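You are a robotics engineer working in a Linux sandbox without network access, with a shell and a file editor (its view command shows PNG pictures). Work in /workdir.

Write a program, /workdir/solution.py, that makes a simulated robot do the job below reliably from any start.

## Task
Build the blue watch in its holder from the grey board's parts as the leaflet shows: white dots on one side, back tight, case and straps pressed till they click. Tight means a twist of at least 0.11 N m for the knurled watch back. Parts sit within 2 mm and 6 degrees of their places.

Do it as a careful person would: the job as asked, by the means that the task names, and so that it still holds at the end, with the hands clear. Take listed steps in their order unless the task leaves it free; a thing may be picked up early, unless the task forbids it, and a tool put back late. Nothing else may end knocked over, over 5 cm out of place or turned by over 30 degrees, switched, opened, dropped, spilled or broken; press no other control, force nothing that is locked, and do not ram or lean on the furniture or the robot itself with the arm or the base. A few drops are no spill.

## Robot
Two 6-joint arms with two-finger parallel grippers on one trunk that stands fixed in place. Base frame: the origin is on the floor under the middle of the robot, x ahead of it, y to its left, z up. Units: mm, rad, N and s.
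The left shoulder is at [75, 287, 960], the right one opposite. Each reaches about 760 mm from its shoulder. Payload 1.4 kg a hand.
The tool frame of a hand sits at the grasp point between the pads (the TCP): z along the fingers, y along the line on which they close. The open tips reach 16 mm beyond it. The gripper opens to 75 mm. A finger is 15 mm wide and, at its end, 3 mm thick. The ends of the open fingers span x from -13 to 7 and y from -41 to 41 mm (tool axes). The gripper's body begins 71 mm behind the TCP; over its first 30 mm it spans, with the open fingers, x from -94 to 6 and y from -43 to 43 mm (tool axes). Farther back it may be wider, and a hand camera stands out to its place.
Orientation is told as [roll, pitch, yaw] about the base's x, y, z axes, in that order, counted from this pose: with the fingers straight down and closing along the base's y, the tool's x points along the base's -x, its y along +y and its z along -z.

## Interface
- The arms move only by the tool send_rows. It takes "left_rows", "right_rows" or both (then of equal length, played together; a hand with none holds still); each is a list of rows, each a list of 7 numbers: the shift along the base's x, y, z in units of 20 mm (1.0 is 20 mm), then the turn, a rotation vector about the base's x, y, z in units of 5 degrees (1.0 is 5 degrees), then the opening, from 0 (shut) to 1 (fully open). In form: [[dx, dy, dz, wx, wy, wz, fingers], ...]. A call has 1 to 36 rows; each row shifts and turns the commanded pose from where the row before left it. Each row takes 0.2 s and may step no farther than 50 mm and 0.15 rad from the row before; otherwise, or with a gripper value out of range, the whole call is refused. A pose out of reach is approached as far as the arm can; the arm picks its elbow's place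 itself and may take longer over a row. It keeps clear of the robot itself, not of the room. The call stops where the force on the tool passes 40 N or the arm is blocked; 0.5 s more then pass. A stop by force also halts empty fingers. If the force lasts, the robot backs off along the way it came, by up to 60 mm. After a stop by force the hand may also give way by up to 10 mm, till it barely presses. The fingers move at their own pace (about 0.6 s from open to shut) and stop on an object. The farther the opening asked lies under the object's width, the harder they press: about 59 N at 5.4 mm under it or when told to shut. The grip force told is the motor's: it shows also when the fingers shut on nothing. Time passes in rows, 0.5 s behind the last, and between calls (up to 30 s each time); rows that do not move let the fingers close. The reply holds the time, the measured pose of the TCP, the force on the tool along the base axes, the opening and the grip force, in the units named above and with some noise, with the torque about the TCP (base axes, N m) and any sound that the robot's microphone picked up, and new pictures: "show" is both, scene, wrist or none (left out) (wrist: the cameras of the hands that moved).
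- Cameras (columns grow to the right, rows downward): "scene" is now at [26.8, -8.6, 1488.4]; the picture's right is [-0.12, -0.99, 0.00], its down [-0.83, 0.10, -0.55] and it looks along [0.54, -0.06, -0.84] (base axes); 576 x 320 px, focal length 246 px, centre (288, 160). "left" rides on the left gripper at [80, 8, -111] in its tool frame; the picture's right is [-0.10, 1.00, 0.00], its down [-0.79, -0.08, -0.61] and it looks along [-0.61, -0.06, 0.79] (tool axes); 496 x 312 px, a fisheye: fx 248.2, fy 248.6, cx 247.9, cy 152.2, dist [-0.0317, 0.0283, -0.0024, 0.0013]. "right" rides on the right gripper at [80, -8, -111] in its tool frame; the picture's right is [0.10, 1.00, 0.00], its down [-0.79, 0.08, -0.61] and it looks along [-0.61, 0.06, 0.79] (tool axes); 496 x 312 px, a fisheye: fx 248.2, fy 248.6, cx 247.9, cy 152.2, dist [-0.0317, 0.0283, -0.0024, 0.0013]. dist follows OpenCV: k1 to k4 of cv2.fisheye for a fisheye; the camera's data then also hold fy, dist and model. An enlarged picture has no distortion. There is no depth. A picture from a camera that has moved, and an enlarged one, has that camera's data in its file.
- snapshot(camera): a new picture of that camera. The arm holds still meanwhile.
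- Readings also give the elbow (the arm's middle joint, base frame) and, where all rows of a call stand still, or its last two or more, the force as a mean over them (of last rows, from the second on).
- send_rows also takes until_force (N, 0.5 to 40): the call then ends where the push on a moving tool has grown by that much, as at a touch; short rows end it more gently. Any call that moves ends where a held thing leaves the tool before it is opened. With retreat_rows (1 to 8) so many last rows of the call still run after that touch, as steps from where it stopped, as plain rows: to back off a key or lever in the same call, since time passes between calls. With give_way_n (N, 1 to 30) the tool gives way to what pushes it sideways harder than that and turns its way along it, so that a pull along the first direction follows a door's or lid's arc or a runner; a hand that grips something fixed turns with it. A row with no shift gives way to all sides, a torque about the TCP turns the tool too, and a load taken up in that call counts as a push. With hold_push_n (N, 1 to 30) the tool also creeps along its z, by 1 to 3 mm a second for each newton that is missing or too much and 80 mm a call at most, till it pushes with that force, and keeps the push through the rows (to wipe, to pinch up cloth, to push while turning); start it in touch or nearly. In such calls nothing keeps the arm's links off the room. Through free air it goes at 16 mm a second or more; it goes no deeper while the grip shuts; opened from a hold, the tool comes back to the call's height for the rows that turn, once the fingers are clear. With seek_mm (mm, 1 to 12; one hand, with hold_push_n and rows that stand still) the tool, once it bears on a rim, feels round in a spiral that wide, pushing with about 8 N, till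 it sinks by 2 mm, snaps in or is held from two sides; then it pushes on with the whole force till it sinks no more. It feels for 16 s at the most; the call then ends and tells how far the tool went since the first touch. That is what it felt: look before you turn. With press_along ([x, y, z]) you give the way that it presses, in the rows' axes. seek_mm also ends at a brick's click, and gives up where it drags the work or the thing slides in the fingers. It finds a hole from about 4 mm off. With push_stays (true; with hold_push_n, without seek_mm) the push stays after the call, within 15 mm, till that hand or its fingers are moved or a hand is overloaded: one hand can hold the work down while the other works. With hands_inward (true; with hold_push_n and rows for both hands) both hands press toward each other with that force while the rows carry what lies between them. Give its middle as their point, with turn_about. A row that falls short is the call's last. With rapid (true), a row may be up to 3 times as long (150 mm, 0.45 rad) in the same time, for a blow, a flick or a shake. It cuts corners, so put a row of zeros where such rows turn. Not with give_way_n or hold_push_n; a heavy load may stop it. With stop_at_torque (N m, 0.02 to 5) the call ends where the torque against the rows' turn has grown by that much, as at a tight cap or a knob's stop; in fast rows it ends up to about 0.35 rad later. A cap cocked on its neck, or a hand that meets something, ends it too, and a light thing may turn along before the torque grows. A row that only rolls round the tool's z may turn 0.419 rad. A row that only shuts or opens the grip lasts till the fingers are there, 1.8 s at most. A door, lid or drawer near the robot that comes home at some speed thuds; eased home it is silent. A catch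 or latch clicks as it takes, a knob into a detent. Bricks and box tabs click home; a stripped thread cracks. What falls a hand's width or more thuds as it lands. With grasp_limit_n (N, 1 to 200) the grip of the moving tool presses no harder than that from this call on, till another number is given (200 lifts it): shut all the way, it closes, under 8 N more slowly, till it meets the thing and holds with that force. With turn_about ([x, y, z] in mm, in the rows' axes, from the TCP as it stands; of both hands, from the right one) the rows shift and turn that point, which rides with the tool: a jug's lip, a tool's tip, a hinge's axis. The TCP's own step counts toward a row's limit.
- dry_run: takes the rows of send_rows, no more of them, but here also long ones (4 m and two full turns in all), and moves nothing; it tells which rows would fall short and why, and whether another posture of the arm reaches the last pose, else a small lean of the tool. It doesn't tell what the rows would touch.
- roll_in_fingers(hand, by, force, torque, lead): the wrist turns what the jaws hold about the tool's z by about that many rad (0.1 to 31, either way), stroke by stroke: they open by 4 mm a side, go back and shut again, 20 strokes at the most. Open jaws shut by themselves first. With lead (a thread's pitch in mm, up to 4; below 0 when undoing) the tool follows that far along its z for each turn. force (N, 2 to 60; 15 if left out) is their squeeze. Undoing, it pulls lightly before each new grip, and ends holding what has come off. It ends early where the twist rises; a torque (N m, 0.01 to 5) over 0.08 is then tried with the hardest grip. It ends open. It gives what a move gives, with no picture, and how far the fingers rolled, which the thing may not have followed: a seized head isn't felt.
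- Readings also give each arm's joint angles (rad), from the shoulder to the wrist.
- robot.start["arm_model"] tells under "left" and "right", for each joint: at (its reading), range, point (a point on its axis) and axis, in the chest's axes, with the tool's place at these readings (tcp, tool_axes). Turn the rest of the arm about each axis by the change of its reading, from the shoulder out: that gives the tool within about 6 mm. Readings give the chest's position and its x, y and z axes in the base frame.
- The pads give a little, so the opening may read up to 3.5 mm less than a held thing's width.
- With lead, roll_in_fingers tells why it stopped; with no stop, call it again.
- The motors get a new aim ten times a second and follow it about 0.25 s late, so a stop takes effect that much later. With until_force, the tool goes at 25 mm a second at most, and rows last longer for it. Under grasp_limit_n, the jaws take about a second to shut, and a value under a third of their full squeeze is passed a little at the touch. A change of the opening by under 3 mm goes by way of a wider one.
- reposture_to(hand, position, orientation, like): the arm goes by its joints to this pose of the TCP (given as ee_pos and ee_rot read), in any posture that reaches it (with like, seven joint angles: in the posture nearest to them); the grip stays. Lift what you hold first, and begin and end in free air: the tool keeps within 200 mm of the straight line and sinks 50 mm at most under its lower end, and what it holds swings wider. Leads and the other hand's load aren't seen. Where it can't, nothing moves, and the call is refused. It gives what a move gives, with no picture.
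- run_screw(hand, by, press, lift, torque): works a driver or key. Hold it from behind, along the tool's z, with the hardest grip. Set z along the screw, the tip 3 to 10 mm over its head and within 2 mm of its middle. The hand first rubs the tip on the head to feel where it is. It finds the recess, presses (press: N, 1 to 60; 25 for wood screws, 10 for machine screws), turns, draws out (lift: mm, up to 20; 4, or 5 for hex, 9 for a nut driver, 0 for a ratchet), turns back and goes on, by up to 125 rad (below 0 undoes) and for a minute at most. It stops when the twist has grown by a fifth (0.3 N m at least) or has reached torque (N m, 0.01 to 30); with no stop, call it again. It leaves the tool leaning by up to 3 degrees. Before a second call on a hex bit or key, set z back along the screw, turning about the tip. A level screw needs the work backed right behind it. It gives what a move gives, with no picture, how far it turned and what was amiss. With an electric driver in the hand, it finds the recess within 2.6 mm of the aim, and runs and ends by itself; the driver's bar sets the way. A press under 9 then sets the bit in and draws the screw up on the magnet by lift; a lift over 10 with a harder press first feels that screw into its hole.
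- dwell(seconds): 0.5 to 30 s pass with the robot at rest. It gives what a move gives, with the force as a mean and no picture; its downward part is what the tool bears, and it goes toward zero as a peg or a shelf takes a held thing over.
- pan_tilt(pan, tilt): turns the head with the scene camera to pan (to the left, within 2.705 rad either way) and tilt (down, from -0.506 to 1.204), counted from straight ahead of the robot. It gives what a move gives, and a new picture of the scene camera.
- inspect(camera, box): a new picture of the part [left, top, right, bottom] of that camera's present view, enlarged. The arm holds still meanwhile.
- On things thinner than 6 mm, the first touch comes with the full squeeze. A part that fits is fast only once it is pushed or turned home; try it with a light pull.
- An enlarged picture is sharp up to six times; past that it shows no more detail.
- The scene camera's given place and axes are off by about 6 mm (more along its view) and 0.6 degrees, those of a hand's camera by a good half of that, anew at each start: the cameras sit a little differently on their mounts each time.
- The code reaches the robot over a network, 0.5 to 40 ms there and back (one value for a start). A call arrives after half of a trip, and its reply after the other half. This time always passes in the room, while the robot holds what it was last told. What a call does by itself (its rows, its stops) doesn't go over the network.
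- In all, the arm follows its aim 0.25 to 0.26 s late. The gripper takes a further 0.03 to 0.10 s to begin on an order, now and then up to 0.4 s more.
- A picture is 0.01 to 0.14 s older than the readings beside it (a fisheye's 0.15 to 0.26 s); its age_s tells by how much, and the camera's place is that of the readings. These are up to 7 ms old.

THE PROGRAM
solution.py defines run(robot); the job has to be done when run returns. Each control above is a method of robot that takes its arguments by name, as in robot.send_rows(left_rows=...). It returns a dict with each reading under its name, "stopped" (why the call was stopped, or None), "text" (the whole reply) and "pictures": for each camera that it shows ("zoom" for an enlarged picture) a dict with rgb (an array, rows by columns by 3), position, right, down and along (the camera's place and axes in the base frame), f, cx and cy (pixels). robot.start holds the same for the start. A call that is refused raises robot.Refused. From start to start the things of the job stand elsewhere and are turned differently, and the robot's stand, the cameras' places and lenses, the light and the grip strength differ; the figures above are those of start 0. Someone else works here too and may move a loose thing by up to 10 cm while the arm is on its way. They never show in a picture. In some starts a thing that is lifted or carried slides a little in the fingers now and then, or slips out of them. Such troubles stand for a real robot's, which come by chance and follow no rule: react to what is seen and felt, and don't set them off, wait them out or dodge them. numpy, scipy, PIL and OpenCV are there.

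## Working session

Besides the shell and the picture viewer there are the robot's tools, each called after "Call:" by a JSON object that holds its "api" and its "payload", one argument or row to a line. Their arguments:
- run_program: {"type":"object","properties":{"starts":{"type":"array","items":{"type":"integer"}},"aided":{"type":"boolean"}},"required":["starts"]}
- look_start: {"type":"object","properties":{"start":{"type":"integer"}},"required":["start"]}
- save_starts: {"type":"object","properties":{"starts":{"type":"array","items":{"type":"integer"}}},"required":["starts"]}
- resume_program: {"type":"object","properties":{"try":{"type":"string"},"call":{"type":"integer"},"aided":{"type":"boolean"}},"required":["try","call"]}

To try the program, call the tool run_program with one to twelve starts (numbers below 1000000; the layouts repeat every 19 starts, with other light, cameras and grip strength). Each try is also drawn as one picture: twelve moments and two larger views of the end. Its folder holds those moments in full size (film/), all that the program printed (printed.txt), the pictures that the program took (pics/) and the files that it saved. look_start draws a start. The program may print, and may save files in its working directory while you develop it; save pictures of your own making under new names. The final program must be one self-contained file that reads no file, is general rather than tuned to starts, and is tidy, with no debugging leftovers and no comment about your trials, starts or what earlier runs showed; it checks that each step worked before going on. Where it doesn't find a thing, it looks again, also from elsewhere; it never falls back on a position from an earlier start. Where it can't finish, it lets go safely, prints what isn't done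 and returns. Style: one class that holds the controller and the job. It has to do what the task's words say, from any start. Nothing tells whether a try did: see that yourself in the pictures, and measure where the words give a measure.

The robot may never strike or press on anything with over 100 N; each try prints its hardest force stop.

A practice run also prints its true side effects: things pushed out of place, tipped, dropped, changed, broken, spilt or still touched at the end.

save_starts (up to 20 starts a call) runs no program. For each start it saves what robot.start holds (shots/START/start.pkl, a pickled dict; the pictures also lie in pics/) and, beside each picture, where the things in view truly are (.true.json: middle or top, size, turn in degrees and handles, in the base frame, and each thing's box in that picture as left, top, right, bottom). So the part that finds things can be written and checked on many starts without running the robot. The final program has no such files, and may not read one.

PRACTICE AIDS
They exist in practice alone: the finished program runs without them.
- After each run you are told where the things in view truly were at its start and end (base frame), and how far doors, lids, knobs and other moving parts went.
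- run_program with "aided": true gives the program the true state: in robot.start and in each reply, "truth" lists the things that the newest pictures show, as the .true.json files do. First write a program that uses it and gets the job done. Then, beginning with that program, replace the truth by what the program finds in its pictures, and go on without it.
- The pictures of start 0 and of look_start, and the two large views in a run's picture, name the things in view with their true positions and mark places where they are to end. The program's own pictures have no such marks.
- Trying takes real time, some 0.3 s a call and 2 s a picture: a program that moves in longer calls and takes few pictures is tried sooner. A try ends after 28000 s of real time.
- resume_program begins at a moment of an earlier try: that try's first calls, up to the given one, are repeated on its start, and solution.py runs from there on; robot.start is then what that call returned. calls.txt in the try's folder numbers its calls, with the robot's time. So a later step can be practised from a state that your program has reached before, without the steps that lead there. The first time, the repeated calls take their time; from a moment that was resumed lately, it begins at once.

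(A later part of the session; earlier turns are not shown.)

```bash
cd /workdir && cat src/c_vision.py && cat hooks.py && cat x0.py && cat x12.py
```

```text
# ------------------------------------------------------------------------------------ vision

def ramp(value, low, high):
    return np.clip((value - low) / (high - low), 0, 1)


def camera_pose(picture):
    matrix = np.eye(4)
    matrix[:3, :3] = Rotation.from_matrix(np.c_[picture['right'], picture['down'], picture['along']]).as_matrix()
    matrix[:3, 3] = picture['position']
    return matrix


def make_view(picture, camera, gloom):
    """An enlarged picture with the pose of its camera. Gloom is the brightness under which colours fade."""
    image = picture['rgb'].astype(np.float32)
    return SimpleNamespace(image=image, smooth=cv2.GaussianBlur(image, (0, 0), 0.7), camera=camera, f=picture['f'],
                           centre=np.array([picture['cx'], picture['cy']]) - 0.5,
                           clear=np.ones(image.shape[:2], np.uint8), gloom=gloom, maps={})


def project(view, points):
    """The pixels of points that are given in the camera's frame."""
    return view.centre + view.f * points[..., :2] / np.maximum(points[..., 2:], 1)


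def pixels_per_mm(view, where):
    return view.f / norm(where[:3, 3] - view.camera[:3, 3])


def at_height(view, where, height):
    """The level pose at a height that a camera sees in the same place as a given one."""
    ray = where[:3, 3] - view.camera[:3, 3]
    return pose(ray * (height - where[2, 3]) / ray[2]) @ levelled(where)


def colour_map(image, colour, gloom):
    """How well each pixel shows a colour, from 0 to 1."""
    r, g, b = cv2.split(image)
    top, bottom = np.maximum(np.maximum(r, g), b), np.minimum(np.minimum(r, g), b)
    if colour == 'blue':
        return ramp((b - r) / (b + r + gloom), 0.15, 0.35)
    if colour == 'orange':
        lit = ramp((r - g) / (r + g + 15), 0.18, 0.26) * ramp(r - g, 40, 70)
        return np.maximum(lit, ramp((r - g) / (r + g + gloom), 0.3, 0.38))
    if colour == 'yellow':
        depth, hue = (g - b) / (g + b + gloom), g / (r + 1)
        faint = ramp(depth, 0.1, 0.22) * ramp(hue, 0.68, 0.76) * ramp(g, 40, 80)
        return np.maximum(faint, ramp(depth, 0.42, 0.55) * ramp(hue, 0.5, 0.6))
    if colour == 'amber':
        return ramp((r - b) / (r + b + gloom), 0.2, 0.4) * ramp(g / (r + 1), 0.5, 0.6)
    if colour == 'pale':
        return ramp(bottom / (top + 1), 0.45, 0.6) * ramp(top / gloom, 3.3, 5.3)
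    if colour == 'black':
        return 1 - ramp(top, 40, 70)
    return ramp(1 - top / (cv2.dilate(top, np.ones((7, 7))) + 1), 0.05, 0.3)


def feature_map(view, kind, blur):
    """A colour map, or for 'edges' each pixel's edge direction as a vector of twice its angle."""
    blur = max(0.7, round(blur * 2) / 2)
    if (kind, blur) not in view.maps:
        if kind == 'edges':
            image = cv2.GaussianBlur(view.image, (0, 0), blur) * (blur / 8)
            gx, gy = cv2.Sobel(image, -1, 1, 0), cv2.Sobel(image, -1, 0, 1)
            xx, xy, yy = (gx * gx).sum(2), (gx * gy).sum(2), (gy * gy).sum(2)
            found = np.dstack([xx - yy, 2 * xy]) * (view.clear / (xx + yy + 0.6 * view.gloom))[..., None]
        else:
            found = cv2.GaussianBlur(colour_map(view.smooth, kind, view.gloom) * view.clear, (0, 0), blur)
        view.maps[kind, blur] = found
    return view.maps[kind, blur]


def unhidden(view, thing, where, points, others):
    """Which of a thing's points neither it nor the other things hide."""
    seen = ~shadowed(thing.solids, (inv(where) @ view.camera)[:3, 3], points, -0.08)
    for other, place in others:
        seen &= ~shadowed(other.solids, (inv(place) @ view.camera)[:3, 3], apply(inv(place) @ where, points), 0.3)
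    return seen


def in_picture(view, pixels):
    height, width = view.clear.shape
    column, row = np.round(pixels).astype(int).T
    inside = (column > 4) & (column < width - 5) & (row > 4) & (row < height - 5)
    return inside & (view.clear[np.clip(row, 0, height - 1), np.clip(column, 0, width - 1)] > 0)


def edge_pixels(view, to_camera, edges):
    """The pixels of edge points and the edges' normals there."""
    pixels = project(view, apply(to_camera, edges[:, :3]))
    way = project(view, apply(to_camera, edges[:, :3] + 0.1 * edges[:, 3:])) - pixels
    return pixels, way[:, ::-1] * (-1, 1) / (norm(way, axis=1, keepdims=True) + 1e-9)


def scan(view, thing, where, shifts, grain, others=()):
    """Scores a thing at a pose under many shifts: up to 1 for its edges and 1 for its colours.

    Under small shifts only the points in the picture count, otherwise all that face the camera.
    """
    to_camera = inv(view.camera) @ where
    moves = (shifts @ view.camera[:3, :3]).T.astype(np.float32)
    blur = 0.4 * grain * pixels_per_mm(view, where)

    def counted(points):
        seen = unhidden(view, thing, where, points, others)
        return seen & in_picture(view, project(view, apply(to_camera, points))) if shifts.max() < 16 else seen

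    def sample(kind, points):
        x, y, z = apply(to_camera, points).T.astype(np.float32)[:, :, None] + moves[:, None]
        z = np.float32(view.f) / np.maximum(z, 1)
        column, row = view.centre.astype(np.float32)
        return cv2.remap(feature_map(view, kind, blur), x * z + column, y * z + row, cv2.INTER_LINEAR)

    scores = np.zeros(len(shifts))
    edges = thing.edges[counted(thing.edges[:, :3])]
    edges = edges if len(shifts) == 1 else thinned(edges, 200 if len(shifts) < 3000 else 100)
    if len(edges) > 15:
        x, y = edge_pixels(view, to_camera, edges)[1].T.astype(np.float32)
        found = sample('edges', edges[:, :3])
        scores += ((x * x - y * y) @ found[..., 0] + 2 * x * y @ found[..., 1]) / len(edges)
    for weight, colour, points in thing.paints:
        points = points[counted(points)]
        if weight and len(points):
            scores += weight * sample(colour, points).mean(0)
    return scores


def nearest_edges(view, pixels, normals, window):
    """How far along each normal the likeliest edge lies, and a weight for its strength."""
    steps = np.arange(-window - 2.0, window + 3)
    profile = 0
    for aside in (-1.5, 0, 1.5):
        at = (pixels + aside * normals[:, ::-1] * (1, -1))[:, None] + steps[:, None] * normals[:, None]
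        profile += cv2.remap(view.smooth, at.astype(np.float32), None, cv2.INTER_LINEAR, borderMode=cv2.BORDER_REPLICATE)
    slope = norm(profile[:, 2:] - profile[:, :-2], axis=2) / 3
    before, peak, after, steps = slope[:, :-2], slope[:, 1:-1], slope[:, 2:], steps[2:-2]
    weight = ((peak >= before) & (peak > after) & (peak > 4)) * peak / (peak + 15)
    best = np.arange(len(pixels)), (weight * np.exp(-0.5 * (steps / (0.8 * window)) ** 2)).argmax(1)
    fraction = 0.5 * (before - after)[best] / np.minimum((before - 2 * peak + after)[best], -1e-6)
    return steps[best[1]] + np.clip(fraction, -0.5, 0.5), weight[best]


def edge_misses(view, where, edges, window):
    """A row for each edge point in the picture: how its pixel moves with the pose, its miss, strength and scale."""
    to_camera, window = inv(view.camera) @ where, max(2, int(window * pixels_per_mm(view, where)))
    pixels, normals = edge_pixels(view, to_camera, edges)
    seen = in_picture(view, pixels)
    if seen.sum() < 15:
        return np.zeros((0, 9))
    points, pixels, normals = edges[seen, :3], pixels[seen], normals[seen]
    slopes = np.stack([((project(view, apply(to_camera, points + step)) - pixels) * normals).sum(1) * 100
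                       for step in np.eye(3) / 100], 1)
    miss, strength = nearest_edges(view, pixels, normals, window)
    return np.c_[slopes, np.cross(points, slopes), miss, strength, np.full(len(miss), max(0.35 * window, 0.7))]


def fit(views, thing, where, doubt, others, windows):
    """Moves a pose onto the pictures' edges. Doubt is how far it may be off: 3 lengths, 3 angles in degrees."""
    prior = np.diag(1 / (np.array(doubt) * ([1] * 3 + [np.pi / 180] * 3)) ** 2)
    total = np.zeros(6)
    for window in windows:
        visible = [thing.edges[unhidden(view, thing, where, thing.edges[:, :3], others)] for view in views]
        for _ in range(2):
            rows = np.vstack([edge_misses(view, where, edges, window) for view, edges in zip(views, visible)])
            slopes, (miss, strength, scale), change = rows[:, :6], rows[:, 6:].T, np.zeros(6)
            for _ in range(6):
                weights = 0.5 * strength / (1 + ((miss - slopes @ change) / scale) ** 2) ** 2
                change = np.linalg.solve(slopes.T * weights @ slopes + prior, slopes.T * weights @ miss - prior @ total)
            where, total = where @ from_twist(change), total + change
    return where


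def agreement(views, thing, where, others=()):
    return np.mean([scan(view, thing, where, np.zeros((1, 3)), 0.5, others)[0] for view in views])


def better(*findings):
    return max(findings, key=lambda finding: finding[1])


def search(views, thing, guesses, reach, doubt, others=(), tries=3, window=1.5):
    """The best pose within reach of the guesses, which differ in turn or height, and its score.

    Window is how far from its place in a guess an edge is looked for.
    """
    reach = np.broadcast_to(reach, 2)
    grain = max(np.sqrt(reach.prod()) / 80, min(reach.min() / 20, thing.size / 25), 0.5 / pixels_per_mm(views[0], guesses[0]), 0.4)
    shifts = lattice(spread(reach[0], grain), spread(reach[1], grain), [0])
    if reach.min() > 40:
        nearby = SimpleNamespace(solids=[], edges=thing.edges[:0],
                                 paints=[(1, thing.paints[0][1], lattice(spread(18, 6), spread(18, 6), [4]))])
        shifts = shifts[scan(views[0], nearby, guesses[0], shifts, grain) > 0.03]
        if len(shifts) < 2:
            return guesses[0], 0.0
    scores = np.array([sum(scan(view, thing, guess, shifts, grain, others) for view in views) for guess in guesses])
    best = guesses[0], 0.0
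    for _ in range(tries):
        index, shift = np.unravel_index(scores.argmax(), scores.shape)
        where = pose(shifts[shift]) @ guesses[index]
        alike = [norm(guess[:3, :3] - where[:3, :3]) < 0.8 and abs(guess[2, 3] - where[2, 3]) < 1.9 for guess in guesses]
        scores[np.ix_(alike, norm(shifts - shifts[shift], axis=1) < thing.size / 8)] = -np.inf
        where = fit(views, thing, where, doubt, others, [w for w in (2.5 * grain, 1.5 * grain, grain) if w > 1.5])
        where = fit(views, thing, where, doubt, others, [w for w in (1.5, 1.0, 0.6, 0.4, 0.3) if w <= window])
        best = better(best, (where, agreement(views, thing, where, others)))
    return best


def joined(view, things):
    """The edges that some things show in a picture, as one thing in the frame of the first."""
    rows = []
    for thing, where in things:
        others = [other for other in things if other[0] is not thing]
        edges, frame = thing.edges[unhidden(view, thing, where, thing.edges[:, :3], others)], inv(things[0][1]) @ where
        rows.append(np.c_[apply(frame, edges[:, :3]), edges[:, 3:] @ frame[:3, :3].T])
    return SimpleNamespace(solids=[], edges=np.vstack(rows), paints=[], size=things[0][0].size)


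def finger_shift(view, tool, width):
    """By how much, in tool axes, the camera sits off its assumed place, and the share of outline found."""
    edges = np.vstack([along_lines(list(zip(line, line[1:])), 1.0) for line in on_fingers(FINGER_OUTLINE, width)])
    fingers = SimpleNamespace(solids=[], edges=edges, paints=[])
    shifts = lattice(*[spread(10.5, 0.75)] * 3) @ tool[:3, :3].T
    where = pose(shifts[scan(view, fingers, tool, shifts, 1.0).argmax()]) @ tool
    where = fit([view], fingers, where, (3, 3, 3, 0.01, 0.01, 0.01), (), (1.0, 0.6, 0.4, 0.4))
    return (inv(where) @ tool)[:3, 3], agreement([view], fingers, where)


def mask(view, where, points):
    """Leaves out of a picture what some points of a thing enclose."""
    pixels = project(view, apply(inv(view.camera) @ where, points.reshape(-1, 3)))
    cv2.fillConvexPoly(view.clear, cv2.convexHull(np.clip(np.round(pixels), -9999, 9999).astype(np.int32)), 0)


def mask_fingers(view, tool, width):
    for sections in on_fingers(FINGER_SECTIONS, width):
        mask(view, tool, sections[:2])
        mask(view, tool, sections[1:])
    view.clear = cv2.erode(view.clear, np.ones((7, 7), np.uint8))



# ============ dev hooks
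import pickle, os, time, sys, traceback, builtins
np.set_printoptions(suppress=True, linewidth=200, precision=2)
LOG = open('dev.txt', 'w'); NPIC = [0]; TRUTH = {}; DEEP = False; T0 = time.time()
def log(*a): builtins.print(*a, file=LOG, flush=True)
MISHAPS = [0, 3]; LIMIT = [2500]
class Abort(Exception): pass
def print(*a):
    builtins.print(*a); log('PRINT', *a); MISHAPS[0] += a[0].startswith('Looking')
    if MISHAPS[0] >= MISHAPS[1]: raise Abort
def fmt(M): return f'{M[:3, 3].round(2)} rpy{Rotation.from_matrix(M[:3, :3]).as_euler("xyz", degrees=True).round(1)}'
def draw(view, thing, where, others, col=(0, 255, 0)):
    if not hasattr(view, 'im'): view.im = np.clip(255 * (view.image / 255.)**.8, 0, 255).astype('u1'); NPIC[0] += 1; view.n = NPIC[0]; view.rec = []
    e = thing.edges[unhidden(view, thing, where, thing.edges[:, :3], others)]
    uv = project(view, apply(inv(view.camera) @ where, e[:, :3]))
    for u in uv[in_picture(view, uv)]: cv2.circle(view.im, tuple(np.round(u * 16).astype(int)), 6, col, -1, cv2.LINE_AA, 4)
    os.makedirs('v', exist_ok=True); cv2.imwrite(f'v/{view.n:03}.jpg', view.im[:, :, ::-1], [1, 92])
NAMES = {id(v): k for k, v in SHAPES.items()}
_search = search
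def search(views, thing, guesses, reach, doubt, others=(), tries=3, window=1.5):
    t = time.time(); where, score = _search(views, thing, guesses, reach, doubt, others, tries, window); t = time.time() - t
    for view in views:
        draw(view, thing, where, others, (0, 255, 0) if NAMES.get(id(thing)) not in ('holder', 'board') else (255, 0, 255))
        view.rec.append(dict(name=NAMES.get(id(thing)), where=where, camera=view.camera.copy(), guesses=guesses, reach=reach, doubt=doubt, tries=tries, score=score, others=[(NAMES.get(id(o)), w) for o, w in others]))
        pickle.dump(dict(image=view.image.astype('u1'), f=view.f, centre=view.centre, clear=view.clear, rec=view.rec), open(f'v/{view.n:03}.pkl', 'wb'))
    log(f'   {[v.n for v in views]} search {NAMES.get(id(thing))} n={len(guesses)} r={reach} score {score:.2f} {fmt(where)} moved {(where - guesses[len(guesses) // 2])[:3, 3].round(2)} {t:.1f}s')
    return where, score
_finger_shift = finger_shift
def finger_shift(*a): r = _finger_shift(*a); log('   fingers', r[0], round(r[1], 2)); return r
class Spy:
    def __init__(s, robot): s.r = robot; s.start = robot.start; s.Refused = robot.Refused; s.n = 0
    def __getattr__(s, k):
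        def f(**kw):
            o = getattr(s.r, k)(**kw); s.n += 1
            if (o.get('t') or 0) > LIMIT[0]: raise Abort
            for t in o.get('truth') or []:
                if isinstance(t, dict): TRUTH[t['name']] = (s.n, t.get('centre'), t.get('yaw'), t.get('tilt'))
            snd = {a: b for a, b in o.items() if not a.startswith(('left_', 'right_', 'chest', 'head pan', 'left joints', 'right joints')) and a not in ('stopped', 'text', 't', 'pictures', 'truth')}
            if k in ('inspect', 'snapshot') and 'heard' not in o: return o
            snd = {a[:40]: str(b)[:90] for a, b in snd.items()}
            if 'stop_at_torque' in kw: log('  twist', o['left_ft_torque'], o['left_width'], o['left_grasp_force'])
            if o.get('stopped') or snd or k not in ('send_rows', 'inspect', 'pan_tilt'): log(f'  call {s.n} {k} t={o.get("t")}', 'stopped:', str(o.get('stopped'))[:120], snd, o.get('left_wrist_force'))
            return o
        return f
TN = {'holder': 'watch holder', 'board': 'watch kit board', 'bezel': 'orange bezel', 'case': 'blue watch case', 'display': 'round display board', 'ring': 'yellow retaining ring', 'back': 'knurled watch back', 'buckle strap': 'buckle strap', 'holed strap': 'holed strap'}
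def traced(name):
    f = getattr(WatchBuilder, name)
    def g(self, *a, **k):
        n0 = self.robot.n
        if name not in ('settle', 'see_watch', 'let_go', 'plan'): log(f'{name}', *[x if isinstance(x, str) else round(x, 1) for x in a if isinstance(x, (str, int, float))], f'@call {n0} t={self.reply["t"]} real {time.time() - T0:.0f}')
        if name == 'let_go': hand = a[0]; t0 = self.tool(hand); log('  release', fmt(t0 @ self.held.pose) if self.held else self.reply[hand + '_width'], 'F', self.push(hand))
        r = f(self, *a, **k)
        if name == 'let_go': log('  moved in release', (difference(self.tool(hand), t0) * [1, 1, 1, 57, 57, 57]).round(1))
        if name == 'see_watch': log('  seen', rel(self, a[0]) if self.held else '', 'case', fmt(self.case_shift))
        if name == 'settle' and a[2] < 1.6 and self.robot.n > n0: at = pose(a[5] if len(a) > 5 else (0, 0, 16)); log(f'  settle {r} in {self.robot.n - n0}: miss {difference(a[1] @ at, self.tool(a[0]) @ at) * [1, 1, 1, 57, 57, 57]} F {self.push(a[0])}')
        if name == 'take': log('  held', fmt(self.held.pose), 'w', self.reply[self.held.hand + '_width'], self.reply[self.held.hand + '_grasp_force'], 'tool', fmt(self.tool(self.held.hand) @ DOWN), 'true', TRUTH.get(TN[a[1]]))
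        if name == 'calibrate': log('  errors', self.errors[a[0]] * [1, 1, 1, 57.3, 57.3, 57.3], 'mount', self.mounts[a[0]][:3, 3])
        if name == 'stroke': log('  turned', round(r), {k: TRUTH.get(TN[k], [0])[1:] for k in ('holder', 'case', 'display', 'back')})
        if name in ('screw', 'withdraw', 'mount'): log('  TRUTH', {k: TRUTH.get(TN[k]) for k in ['holder', *self.built]})
        if name == 'survey': log('  scene error', round(self.scene_error, 1), fmt(self.places['holder']), fmt(self.places['board']))
        if name == 'put_down': log('  bearings', self.errors['right'][:3])
        if name == 'plan': log('  plan', a[0], round(r[1], 1))
        if name == 'examine': log('  RESULT', self.in_seat(a[0], r, False, 0), (difference(r, self.seat(a[0])) * [1, 1, 1, 57, 57, 57]).round(1), 'true', TRUTH.get(TN[a[0]]))
        if name in ('press', 'nudge'):
            if DEEP: self.send('left', [np.zeros(6)] * 2); self.see_watch(a[0], 8)
            log('  clicked', self.clicked, 'F', self.reply['left_wrist_force'], 'tip', fmt(inv(self.seat(a[0])) @ self.tool('left') @ pose((.6, 0, 16)) @ DOWN))
        return r
    setattr(WatchBuilder, name, g)
for n in 'survey spot calibrate take put_down drop_in examine nudge see_watch settle let_go press screw stroke withdraw plan mount'.split(): traced(n)
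def rel(b, name):
    d = difference(b.tool('left') @ b.held.pose, b.seat(name)); return d * [1, 1, 1, 57.3, 57.3, 57.3]
def shot(b, tag, cam='left', centre=None, radius=45):
    c = b.places['holder'][:3, 3] + (0, 0, 20) if centre is None else centre
    v = b.scene_view(c, 96) if cam == 'scene' else b.hand_view(cam, c, radius)
    NPIC[0] += 1; os.makedirs('v', exist_ok=True); v.n = NPIC[0]; v.im = np.clip(255 * (v.image / 255.)**.7, 0, 255).astype('u1'); v.rec = [dict(name='holder', where=b.places['holder'], camera=v.camera.copy())]
    cv2.imwrite(f'v/{v.n:03}.jpg', v.im[:, :, ::-1], [1, 92]); pickle.dump(dict(image=v.image.astype('u1'), f=v.f, centre=v.centre, clear=v.clear, rec=v.rec), open(f'v/{v.n:03}.pkl', 'wb')); log(f'   [{v.n}] shot {tag}')
    return v
def views(b, tag, far=False):
    c = b.places['holder'][:3, 3] + (0, 0, 22); b.openings['left'] = 75.
    for yaw, lean, back, up in ((-90, 0, 0, 40), (-90, -30, 25, 50), (-10, -20, 15, 45), (60, -20, 15, 45), (60, 10, 0, 40)):
        b.travel('left', pose(c - back * pose(yaw=yaw)[:3, 0] + (0, 0, up), yaw, lean) @ DOWN); b.send('left', [np.zeros(6)] * 2)
        v = shot(b, tag, radius=105 if far else 55); b.register('left', 'holder', v, 12, 2.5)
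_follow = WatchBuilder.follow; JL = open('joints.txt', 'w')
def follow(self, hand, path, *a, **k):
    q = self.joints(hand); r0 = np.delete(self.reply[hand + '_joint angles'], 2); _follow(self, hand, path, *a, **k); r1 = np.delete(self.reply[hand + '_joint angles'], 2)
    builtins.print(self.robot.n, hand[0], *(f'{x * 1000:.1f}' for x in np.r_[path[-1] - q, (r1 - r0) * ([-1, 1, 1, 1, 1, 1] if hand == 'left' else [1, 1, 1, 1, -1, -1])]), *self.reply[hand + '_wrist_force'], *self.reply[hand + '_ee_pos'], file=JL, flush=True)
WatchBuilder.follow = follow
def run(robot):
    try: WatchBuilder(Spy(robot)).build()
    except Abort: builtins.print('dev abort'); log('ABORT')


def quick(b):
    name = 'display'; thing, spec, views = SHAPES[name], PARTS[name], []
    b.rise('left', CARRY_HEIGHT); b.openings['left'] = 65.0
    for yaw, back in ((-20, 35), (-90, 0)):
        over = b.places['holder'] @ pose((0, 0, 62), yaw)
        b.travel('left', over @ pose((-back, 0, 0), pitch=-5) @ DOWN); views.append(b.see_watch(name, 12))
    seat = b.seat(name); others = b.hiding(seat, name)
    guesses = [seat @ pose((0, 0, .3), y) for y in (-8, 0, 8)] + [seat @ pose((0, 0, 1.4), y, 5 * np.cos(a), 5 * np.sin(a)) for a in np.arange(8) * np.pi / 4 for y in (-6, 0, 6)]
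    where, score = search(views, thing, guesses, 1.5, (2, 2, 2, 4, 4, 4), others, 2)
    if score < 1.6: where = b.examine(name)
    m = difference(where, seat) * [1, 1, 1, 57, 57, 57]
    log('  STATE', m.round(1), round(score, 2)); return where, tilt_of(where) > 1.9
def tipat(b): return fmt(inv(b.seat('display')) @ b.tool('left') @ pose((6.3, 0, 16)) @ DOWN)
def pinch(b, where, lean=-30):
    spot = inv(b.seat('display')) @ pose(apply(where, np.array([[0.7, 7.0, 5.2]]))[0], yaw_of(where) - 90, lean) @ DOWN @ pose((-6.3, 0, -16))
    b.openings['left'] = 18.5
    b.travel('left', raised(b.seat('display') @ spot, 14))
    for reach in (12, 5):
        b.see_watch('display', reach)
        b.settle('left', b.seat('display') @ spot, 0.5, 1.5, point=(6.3, 0, 16), above=7)
    z = (b.seat('display') @ spot @ pose((6.3, 0, 16)))[2, 3]
    for _ in range(20):
        if b.push('left') > 3 or (b.tool('left') @ pose((6.3, 0, 16)))[2, 3] < z - 0.3: break
        b.follow('left', [b.joints('left') + (0, 0.006, 0, 0, 0, 0)], still=1)
    log('  down', tipat(b), b.reply['left_wrist_force'], b.reply['left_width'])
    b.openings['left'] = 0.0; b.send('left', [np.zeros(6)] * 7, grasp_limit_n=12)
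    log('  PINCH w', b.reply['left_width'], b.reply['left_grasp_force'], tipat(b), b.reply['left_wrist_force'])
    return b.reply['left_width'] > 11
def unpinch(b):
    b.openings['left'] = 18.5; b.send('left', [np.zeros(6)] * 3, grasp_limit_n=200)
def rub_up(b, where):
    name = 'display'; miss, downhill = difference(where, b.seat(name)), where[:2, 2]
    b.press(name, miss[2] + 10 * norm(downhill), 4)
    start = b.tool('left'); change = pose((*(-5 * downhill / norm(downhill)), 0))
    for _ in range(9):
        b.move('left', change @ start, pace=1.5, still=1)
        if (b.tool('left') - start)[:2, 3] @ change[:2, 3] > 15: break
    log('  rubbed', (b.tool('left') - start)[:3, 3], b.reply['left_wrist_force']); b.relax('left')
def experiment(b):
    rng = np.random.default_rng(int(abs(b.places['board'][1, 3]) * 100)); k = int(rng.integers(2)); tries = 0
    b.fetch('display'); b.drop_in('display'); log('  DROP rim')
    while True:
        where, jam = quick(b)
        if jam and (k + tries) % 2 == 0 and tries < 4:
            log('  TRY rub up'); rub_up(b, where); tries += 1
        elif jam:
            log('  TRY pinch'); tries += 1
            if pinch(b, where): shot(b, 'pinch')
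            unpinch(b); b.relax('left')
        else:
            k += tries > 0; tries = 0
            if pinch(b, where):
                start = b.tool('left'); h = rng.choice([7, 14, 14])
                for _ in range(14):
                    up = b.tool('left')[2, 3] - start[2, 3]
                    if up > h - 1: break
                    b.move('left', raised(start, min(up + 3, h)), pace=2, still=1)
                v = b.hand_view('left', b.seat('display')[:3, 3] + (0, 0, 8), 62); b.register_closely(v, 5)
                w, s = search([v], SHAPES['display'], [raised(where, up + d) @ pose(roll=r) for d in (-2, 0, 2) for r in (-8, 0, 8)], 3, (2, 2, 2, 4, 4, 4), b.hiding(where, 'display'), 1)
                log('  DROP', round(up, 1), (difference(w, b.seat('display')) * [1, 1, 1, 57, 57, 57]).round(1), round(s, 2), b.reply['left_width'], b.reply['left_wrist_force'])
            unpinch(b); b.relax('left')
def run(robot):
    b = WatchBuilder(Spy(robot)); b.todo = b.todo[:2]; b.withdraw = lambda: None
    try:
        b.build(); b.todo = ['display']; experiment(b)
    except RuntimeError as e: builtins.print('mishap', e); log('MISHAP', e)
    except Abort: builtins.print('dev abort'); log('ABORT')
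LIMIT[0] = 1350
```

```bash
cd /workdir && cat src/a_geometry.py src/b_shapes.py
```

```text
"""Builds the blue watch in its holder.

The scene camera finds the things roughly. The right hand brings each part to a spot that both
arms reach, and the left hand puts it into the holder. All fine work is steered by fitting the
known outlines of holder, parts and fingers to enlarged pictures of the hand cameras.
Lengths are in mm. Poses are 4 x 4 matrices; a thing's frame sits in the middle of its underside.
"""
from types import SimpleNamespace

import cv2
import numpy as np
from numpy.linalg import inv, norm
from scipy.optimize import least_squares
from scipy.spatial.transform import Rotation


# ---------------------------------------------------------------------------------- geometry

def pose(place=(0, 0, 0), yaw=0.0, pitch=0.0, roll=0.0):
    """A pose from a place and angles in degrees."""
    matrix = np.eye(4)
    matrix[:3, :3] = Rotation.from_euler('xyz', [roll, pitch, yaw], degrees=True).as_matrix()
    matrix[:3, 3] = place
    return matrix


def from_twist(twist):
    matrix = np.eye(4)
    matrix[:3, :3] = Rotation.from_rotvec(twist[3:]).as_matrix()
    matrix[:3, 3] = twist[:3]
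    return matrix


def difference(goal, start):
    """The shift and the rotation vector, in base axes, that lead from one pose to another."""
    turn = Rotation.from_matrix(goal[:3, :3] @ start[:3, :3].T).as_rotvec()
    return np.r_[goal[:3, 3] - start[:3, 3], turn]


def apply(matrix, points):
    return points @ np.swapaxes(matrix[..., :3, :3], -1, -2) + matrix[..., None, :3, 3]


def raised(matrix, height):
    return pose((0, 0, height)) @ matrix


def yaw_of(matrix):
    return np.degrees(np.arctan2(matrix[1, 0], matrix[0, 0]))


def tilt_of(matrix):
    return np.degrees(np.arccos(np.clip(matrix[2, 2], -1, 1)))


def levelled(matrix):
    return pose(matrix[:3, 3], yaw_of(matrix))


def flattened(matrix):
    return pose((*matrix[:2, 3], 0), yaw_of(matrix))


def lattice(*axes):
    return np.stack(np.meshgrid(*axes, indexing='ij'), -1).reshape(-1, len(axes)).astype(float)


def spread(reach, step):
    """Evenly spaced values from -reach to reach, zero among them."""
    count = int(round(reach / step))
    return np.arange(-count, count + 1) * step


# -------------------------------------------------------------------------------- kinematics

DOWN = pose(pitch=180)                      # the tool with its fingers straight down
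ARM_BASE = {'left': np.array([60.0, 300, 960]), 'right': np.array([60.0, -300, 960])}
SHOULDER, UPPER_ARM, FOREARM, ELBOW_BEND, WRIST = 20.0, 264.0, 252.2, 0.241, 74.0
WRIST_TO_TCP = np.array([44.0, 0, 166.4])
WRIST_LIMITS = np.array([1.536, 1.536, 2.059])

NO_ERROR = np.zeros(6)                      # how an arm stands off its readings: a shift, and offsets of the wrist joints


def forward(hand, q, error=NO_ERROR):
    """The tool's pose for the joints (azimuth, shoulder, elbow, wrist pitch, roll and yaw)."""
    q = q + np.r_[0, 0, 0, error[3:]]
    pitch, forearm = q[1] + q[2] + q[3] - np.pi, q[1] + q[2] - ELBOW_BEND
    out = SHOULDER + UPPER_ARM * np.sin(q[1]) + FOREARM * np.sin(forearm) - WRIST * np.sin(pitch)
    up = UPPER_ARM * np.cos(q[1]) + FOREARM * np.cos(forearm) - WRIST * np.cos(pitch)
    wrist = from_twist(np.r_[out, 0, up, Rotation.from_euler('YXZ', [pitch, q[4], q[5]]).as_rotvec()])
    return pose(ARM_BASE[hand] + error[:3], np.degrees(q[0])) @ wrist @ DOWN @ pose(WRIST_TO_TCP)


def inverse(hand, tools, error=NO_ERROR, reserve=0.0):
    """The joints for one or many tool poses, and by how much the arm could stretch farther.

    The joints leave the arm at least a reserve to stretch, even if they then fall short.
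    """
    axes = tools[..., :3, :3]
    x, y, z = np.moveaxis(tools[..., :3, 3] - axes @ WRIST_TO_TCP - ARM_BASE[hand] - error[:3], -1, 0)
    azimuth = np.arctan2(y, x)
    cos, sin = np.cos(azimuth)[..., None], np.sin(azimuth)[..., None]
    axes = axes @ DOWN[:3, :3]
    ahead, across = cos * axes[..., 0, :] + sin * axes[..., 1, :], cos * axes[..., 1, :] - sin * axes[..., 0, :]
    pitch = np.arctan2(ahead[..., 2], axes[..., 2, 2])
    roll, yaw = -np.arcsin(across[..., 2]), np.arctan2(across[..., 0], across[..., 1])
    out, up = np.hypot(x, y) - SHOULDER + WRIST * np.sin(pitch), z + WRIST * np.cos(pitch)
    spare = UPPER_ARM + FOREARM - np.hypot(out, up)
    span = UPPER_ARM + FOREARM - np.maximum(spare, reserve)
    bend = np.arccos(np.clip((span ** 2 - UPPER_ARM ** 2 - FOREARM ** 2) / (2 * UPPER_ARM * FOREARM), -1, 1))
    shoulder = np.arctan2(out, up) - np.arctan2(FOREARM * np.sin(bend), UPPER_ARM + FOREARM * np.cos(bend))
    elbow = bend + ELBOW_BEND
    q = np.stack([azimuth, shoulder, elbow, pitch + np.pi - shoulder - elbow, roll, yaw], -1)
    return q - np.r_[0, 0, 0, error[3:]], spare


# ------------------------------------------------------------------------------------ shapes

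def box(x, y, z, edges='tbv', colour=None):
    """A block over three ranges. Its edges that show: t(op), b(ottom), v(ertical)."""
    low, high = np.sort(np.array([x, y, z], float), 1).T
    return SimpleNamespace(radius=None, low=low, high=high, edges=edges, colour=colour)


def tube(radius, z, bore=0.0, at=(0, 0), edges='tbi', colour=None):
    """An upright cylinder. Its circles that show: t(op), b(ottom), i and j (the bore's top and bottom)."""
    at = np.array(at, float)
    return SimpleNamespace(radius=radius, bore=bore, at=at, low=np.r_[at - radius, z[0]],
                           high=np.r_[at + radius, z[1]], edges=edges, colour=colour)


def distance(solids, points):
    """How far points lie outside a group of solids; below zero inside."""
    nearest = np.full(points.shape[:-1], np.inf)
    for solid in solids:
        gaps = np.maximum(solid.low - points, points - solid.high)
        if solid.radius:
            gaps[..., 0] = norm(points[..., :2] - solid.at, axis=-1) - solid.radius
            gaps[..., 1] = solid.bore - solid.radius - gaps[..., 0] if solid.bore else -np.inf
        nearest = np.minimum(nearest, norm(np.maximum(gaps, 0), axis=-1) + np.minimum(gaps.max(-1), 0))
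    return nearest


def shadowed(solids, eye, points, margin):
    """Which points the solids, grown by a margin, hide from the eye."""
    rays = eye - points + 1e-9
    hidden = np.zeros(len(points), bool)
    for solid in solids:
        if solid.high[2] - solid.low[2] < 0.3:
            continue
        a, b = (solid.low - margin - points) / rays, (solid.high + margin - points) / rays
        enter, leave = np.maximum(np.minimum(a, b).max(1), 0), np.minimum(np.maximum(a, b).min(1), 1)
        hit = leave > enter
        if solid.radius:
            start, way = points[:, :2] - solid.at, rays[:, :2]
            closest = np.clip(-(start * way).sum(1) / (way * way).sum(1), enter, leave)
            r0, r1, r2 = (norm(start + t[:, None] * way, axis=1) for t in (closest, enter, leave))
            hit &= (r0 < solid.radius + margin) & (np.maximum(r1, r2) > solid.bore - margin)
        hidden |= hit
    return hidden


def along_lines(lines, step):
    """Points along pairs of ends, each followed by its direction."""
    rows = [np.zeros((0, 6))]
    for a, b in np.array(lines, float):
        count = max(1, int(norm(b - a) / step))
        share = (np.arange(count)[:, None] + 0.5) / count
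        rows.append(np.c_[a + share * (b - a), np.tile((b - a) / norm(b - a), (count, 1))])
    return np.vstack(rows)


def edge_points(solid, step):
    (x0, y0, z0), (x1, y1, z1) = solid.low, solid.high
    if solid.radius:
        circles = dict(t=(solid.radius, z1), b=(solid.radius, z0), i=(solid.bore, z1), j=(solid.bore, z0))
        rows = [np.zeros((0, 6))]
        for r, z in (circles[edge] for edge in solid.edges if circles[edge][0]):
            a = np.linspace(0, 2 * np.pi, max(16, int(2 * np.pi * r / step)), endpoint=False)
            rows.append(np.c_[solid.at + r * np.c_[np.cos(a), np.sin(a)], a * 0 + z, -np.sin(a), np.cos(a), a * 0])
        return np.vstack(rows)
    corners = [(x0, y0), (x1, y0), (x1, y1), (x0, y1)]
    lines = []
    for a, b in zip(corners, corners[1:] + corners[:1]):
        kinds = dict(t=(a + (z1,), b + (z1,)), b=(a + (z0,), b + (z0,)), v=(a + (z0,), a + (z1,)))
        lines += [kinds[edge] for edge in solid.edges]
    return along_lines(lines, step)


def thinned(rows, count):
    return rows[np.unique(np.linspace(0, len(rows) - 1, count).astype(int))] if len(rows) else rows


def shape(colour, solids, step=1.0, marks=(), contrast=0.5, turns=True):
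    """A rigid thing with the points at which it shows edges and colours.

    Each of its paints is a weight, a colour and points. Its own colour counts for it on its top
    faces and, by the given contrast, against it on the ground around it. Marks tell its ends apart.
    Sure is the score at which it cannot be mistaken; a pale thing is mistaken more easily.
    """
    low, high = np.min([s.low for s in solids], 0), np.max([s.high for s in solids], 0)
    border = 0.1 * (high - low)[:2].min()
    spots = lattice(*(np.linspace(a - 2 * border, b + 2 * border, 67) for a, b in zip(low[:2], high[:2])), [0])
    gap, coloured = np.full(len(spots), np.inf), np.zeros(len(spots), bool)
    for solid in sorted(solids, key=lambda s: s.high[2]):
        outside = distance([solid], np.c_[spots[:, :2], np.full(len(spots), solid.high[2])])
        coloured[outside <= 0], spots[outside <= 0, 2] = solid.colour is None, solid.high[2]
        gap = np.minimum(gap, outside)
    around = (gap > border) & (gap < 2 * border)
    paints = [(1.0, colour, thinned(spots[coloured], 61)), (-contrast, colour, thinned(spots[around], 41))]
    paints += [(weight, name, np.array([place], float)) for weight, name, place in marks]
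    return SimpleNamespace(solids=solids, edges=np.vstack([edge_points(s, step) for s in solids]), paints=paints,
                           low=low, high=high, size=(high - low)[:2].max(), turns=turns, sure=1.65 if colour == 'pale' else 1.35)


def strap(length, extras, marks):
    """A strap's frame sits in its slot, and it runs along -y."""
    return shape('blue', [box((-9.95, 9.95), (-5.85, 6.05), (0, 4.4)), box((-9.34, 9.34), (-length, -6.6), (0, 3), 't'),
                          box((-5.22, 5.22), (-2.2, 2.2), (4.4, 4.41), 't', 'other')] + extras, marks=marks)


def knurled_back(z, colour=None):
    return [tube(18, (z, z + 2.4), edges='', colour=colour), tube(20.68, (z + 2.56, z + 6.09), edges='tb', colour=colour),
            tube(19.52, (z + 6.09, z + 7), edges='t', colour=colour), tube(12.95, (z + 7, z + 7.01), edges='t', colour=colour)]


ENDS = (-1, 1)
CORNERS = [(x, y) for x in ENDS for y in ENDS]
HOLES = np.arange(7) * 7 - 85.95
CASE = [tube(20.17, (4.19, 11.86), 18.57), tube(19.4, (0, 4.19), 18.57, edges=''),
        tube(18.57, (0, 1.32), 13.09, edges='i'), tube(13.09, (0, 1.22), edges='', colour='other'),
        tube(2.01, (9.54, 9.56), at=(0, -22.62), edges='t', colour='other'),
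        *(box((-9.92, 9.92), (19.3 * y, 25.39 * y), (5.23, 9.54)) for y in ENDS),
        *(box((-7.95, 7.95), (25.39 * y, 35.38 * y), (4.45, 5.97)) for y in ENDS),
        *(box((-4.6, 4.6), (30.56 * y, 33.58 * y), (5.97, 10.43), 't', 'other') for y in ENDS)]
NEST = [tube(27.03, (10.3, 13.44), edges='t'), tube(4.94, (10.3, 10.4), 3.56, (-22.1, -60.25), 'ti', 'other'),
        *(tube(2.93, (13.44, 15.7), at=(17.21 * x, 17.21 * y), edges='b') for x, y in CORNERS),
        *(tube(1.75, (15.7, 17.03), at=(17.21 * x, 17.21 * y), edges='t') for x, y in CORNERS),
        *(tube(1.6, (13.44, 24.2), at=(11.9 * x, 22.7 * y), edges='') for x, y in CORNERS),
        *(box((-5.98, 5.98), (23.5 * y, 35.38 * y), (10.3, 19.17), 'tv') for y in ENDS),
        *(box((-5.43, 5.43), (40 * y, 119.4 * y), (10.3, 21.2)) for y in ENDS)]
SHAPES = {
    'holder': shape('pale', [box((-34.63, 34.63), (-124, 124), (-1.7, 10.3), 't'), *NEST], 1.5,
                    [(0.1, 'dark', (-22.1 + 3 * x, -60.25 + 3 * y, 10.3)) for x, y in CORNERS]),
    'nest': shape('pale', NEST),        # the holder without its plate, whose bevel shows a second edge under glare
    'board': shape('pale', [
        box((-95, 95), (-125, 125), (0, 6), 't'), box((-93, -84), (28, 123), (6, 6.1), 't'),
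        tube(12.5, (6, 14), at=(55.7, 0), edges='tb', colour='other')], 2.5, [(0.3, 'black', (55.7, 0, 14))]),
    'leaflet': shape('pale', [box((0, 325), (-210, 210), (-1, 0), 't')], 8.0),
    'bezel': shape('orange', [tube(21.02, (0.2, 4.94), 19.67), tube(19.67, (0, 0.7), 15.43, edges='i'),
                              tube(15.43, (0, 0.6), edges='', colour='other')], turns=False),
    'case': shape('blue', CASE, marks=[(0.15, 'pale', (0, -22.62, 9.6)), (-0.15, 'pale', (0, 22.62, 9.6))]),
    'display': shape('pale', [
        tube(17.52, (2.3, 3.3), edges='t'), tube(16, (0, 2.3), edges=''),
        box((-5.46, 7.92), (-13.09, 7.42), (3.3, 7.89), 't'), box((-6.36, 8.58), (7.42, 13.71), (3.3, 7.89), 't', 'other'),
        tube(3.8, (3.3, 7.69), at=(-10.77, -0.95), edges='t', colour='other'),
        *(tube(0.9, (3.3, 3.32), at=pad, edges='t', colour='other') for pad in ((-13, 5.66), (-7.67, 7.32)))],
        marks=[(0.1, 'amber', (x, 10.5, 7.9)) for x in (-3, 1, 5)], contrast=0.0),
    'ring': shape('yellow', [tube(17.54, (0, 4.25), 15.93, edges='tbij')], turns=False),
    'back': shape('pale', knurled_back(0), contrast=0.0, turns=False),
    'closed case': shape('blue', CASE + knurled_back(9.56, 'other')),
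    'buckle strap': strap(61.53, [tube(1.95, (3, 3.02), at=(0, -10.07), edges='t', colour='other'),
                                  box((-11.02, 11.02), (-74.26, -61.53), (0, 3.05), 't', 'other')],
                          [(0.15, 'pale', (0, -10.07, 3)), (-0.3, 'blue', (0, -70, 3))]),
    'holed strap': strap(99.64, [tube(1.21, (3, 3.02), at=(0, y), edges='t', colour='other') for y in HOLES],
                         [(0.08, 'dark', (0, y, 3)) for y in HOLES] + [(0.2, 'dark', (0, 0, 4.4))]),
}

# One finger's outline as its camera sees it, and three sections through the finger, in tool axes
# with y counted from the pad.
FINGER_OUTLINE = np.array([(7, 15.8, -31.2), (6.8, 7.66, -11.3), (6.7, 2.97, 15.2), (6.5, 1.75, 16.6),
                           (6, 0, 16), (-4.8, 0, 15.85), (-26.8, 0, -11)])
FINGER_SECTIONS = np.array([[(x, y, z) for x in (back, 6.5) for y in (0, thickness)]
                            for back, thickness, z in ((-4.8, 3, 16), (-27, 7.7, -11), (-76, 32, -71))])


def on_fingers(points, width):
    """Points of one finger, mirrored onto both at this opening."""
    points = points + (0, width / 2, 0)
    return np.stack([points * (1, -1, 1), points])
```

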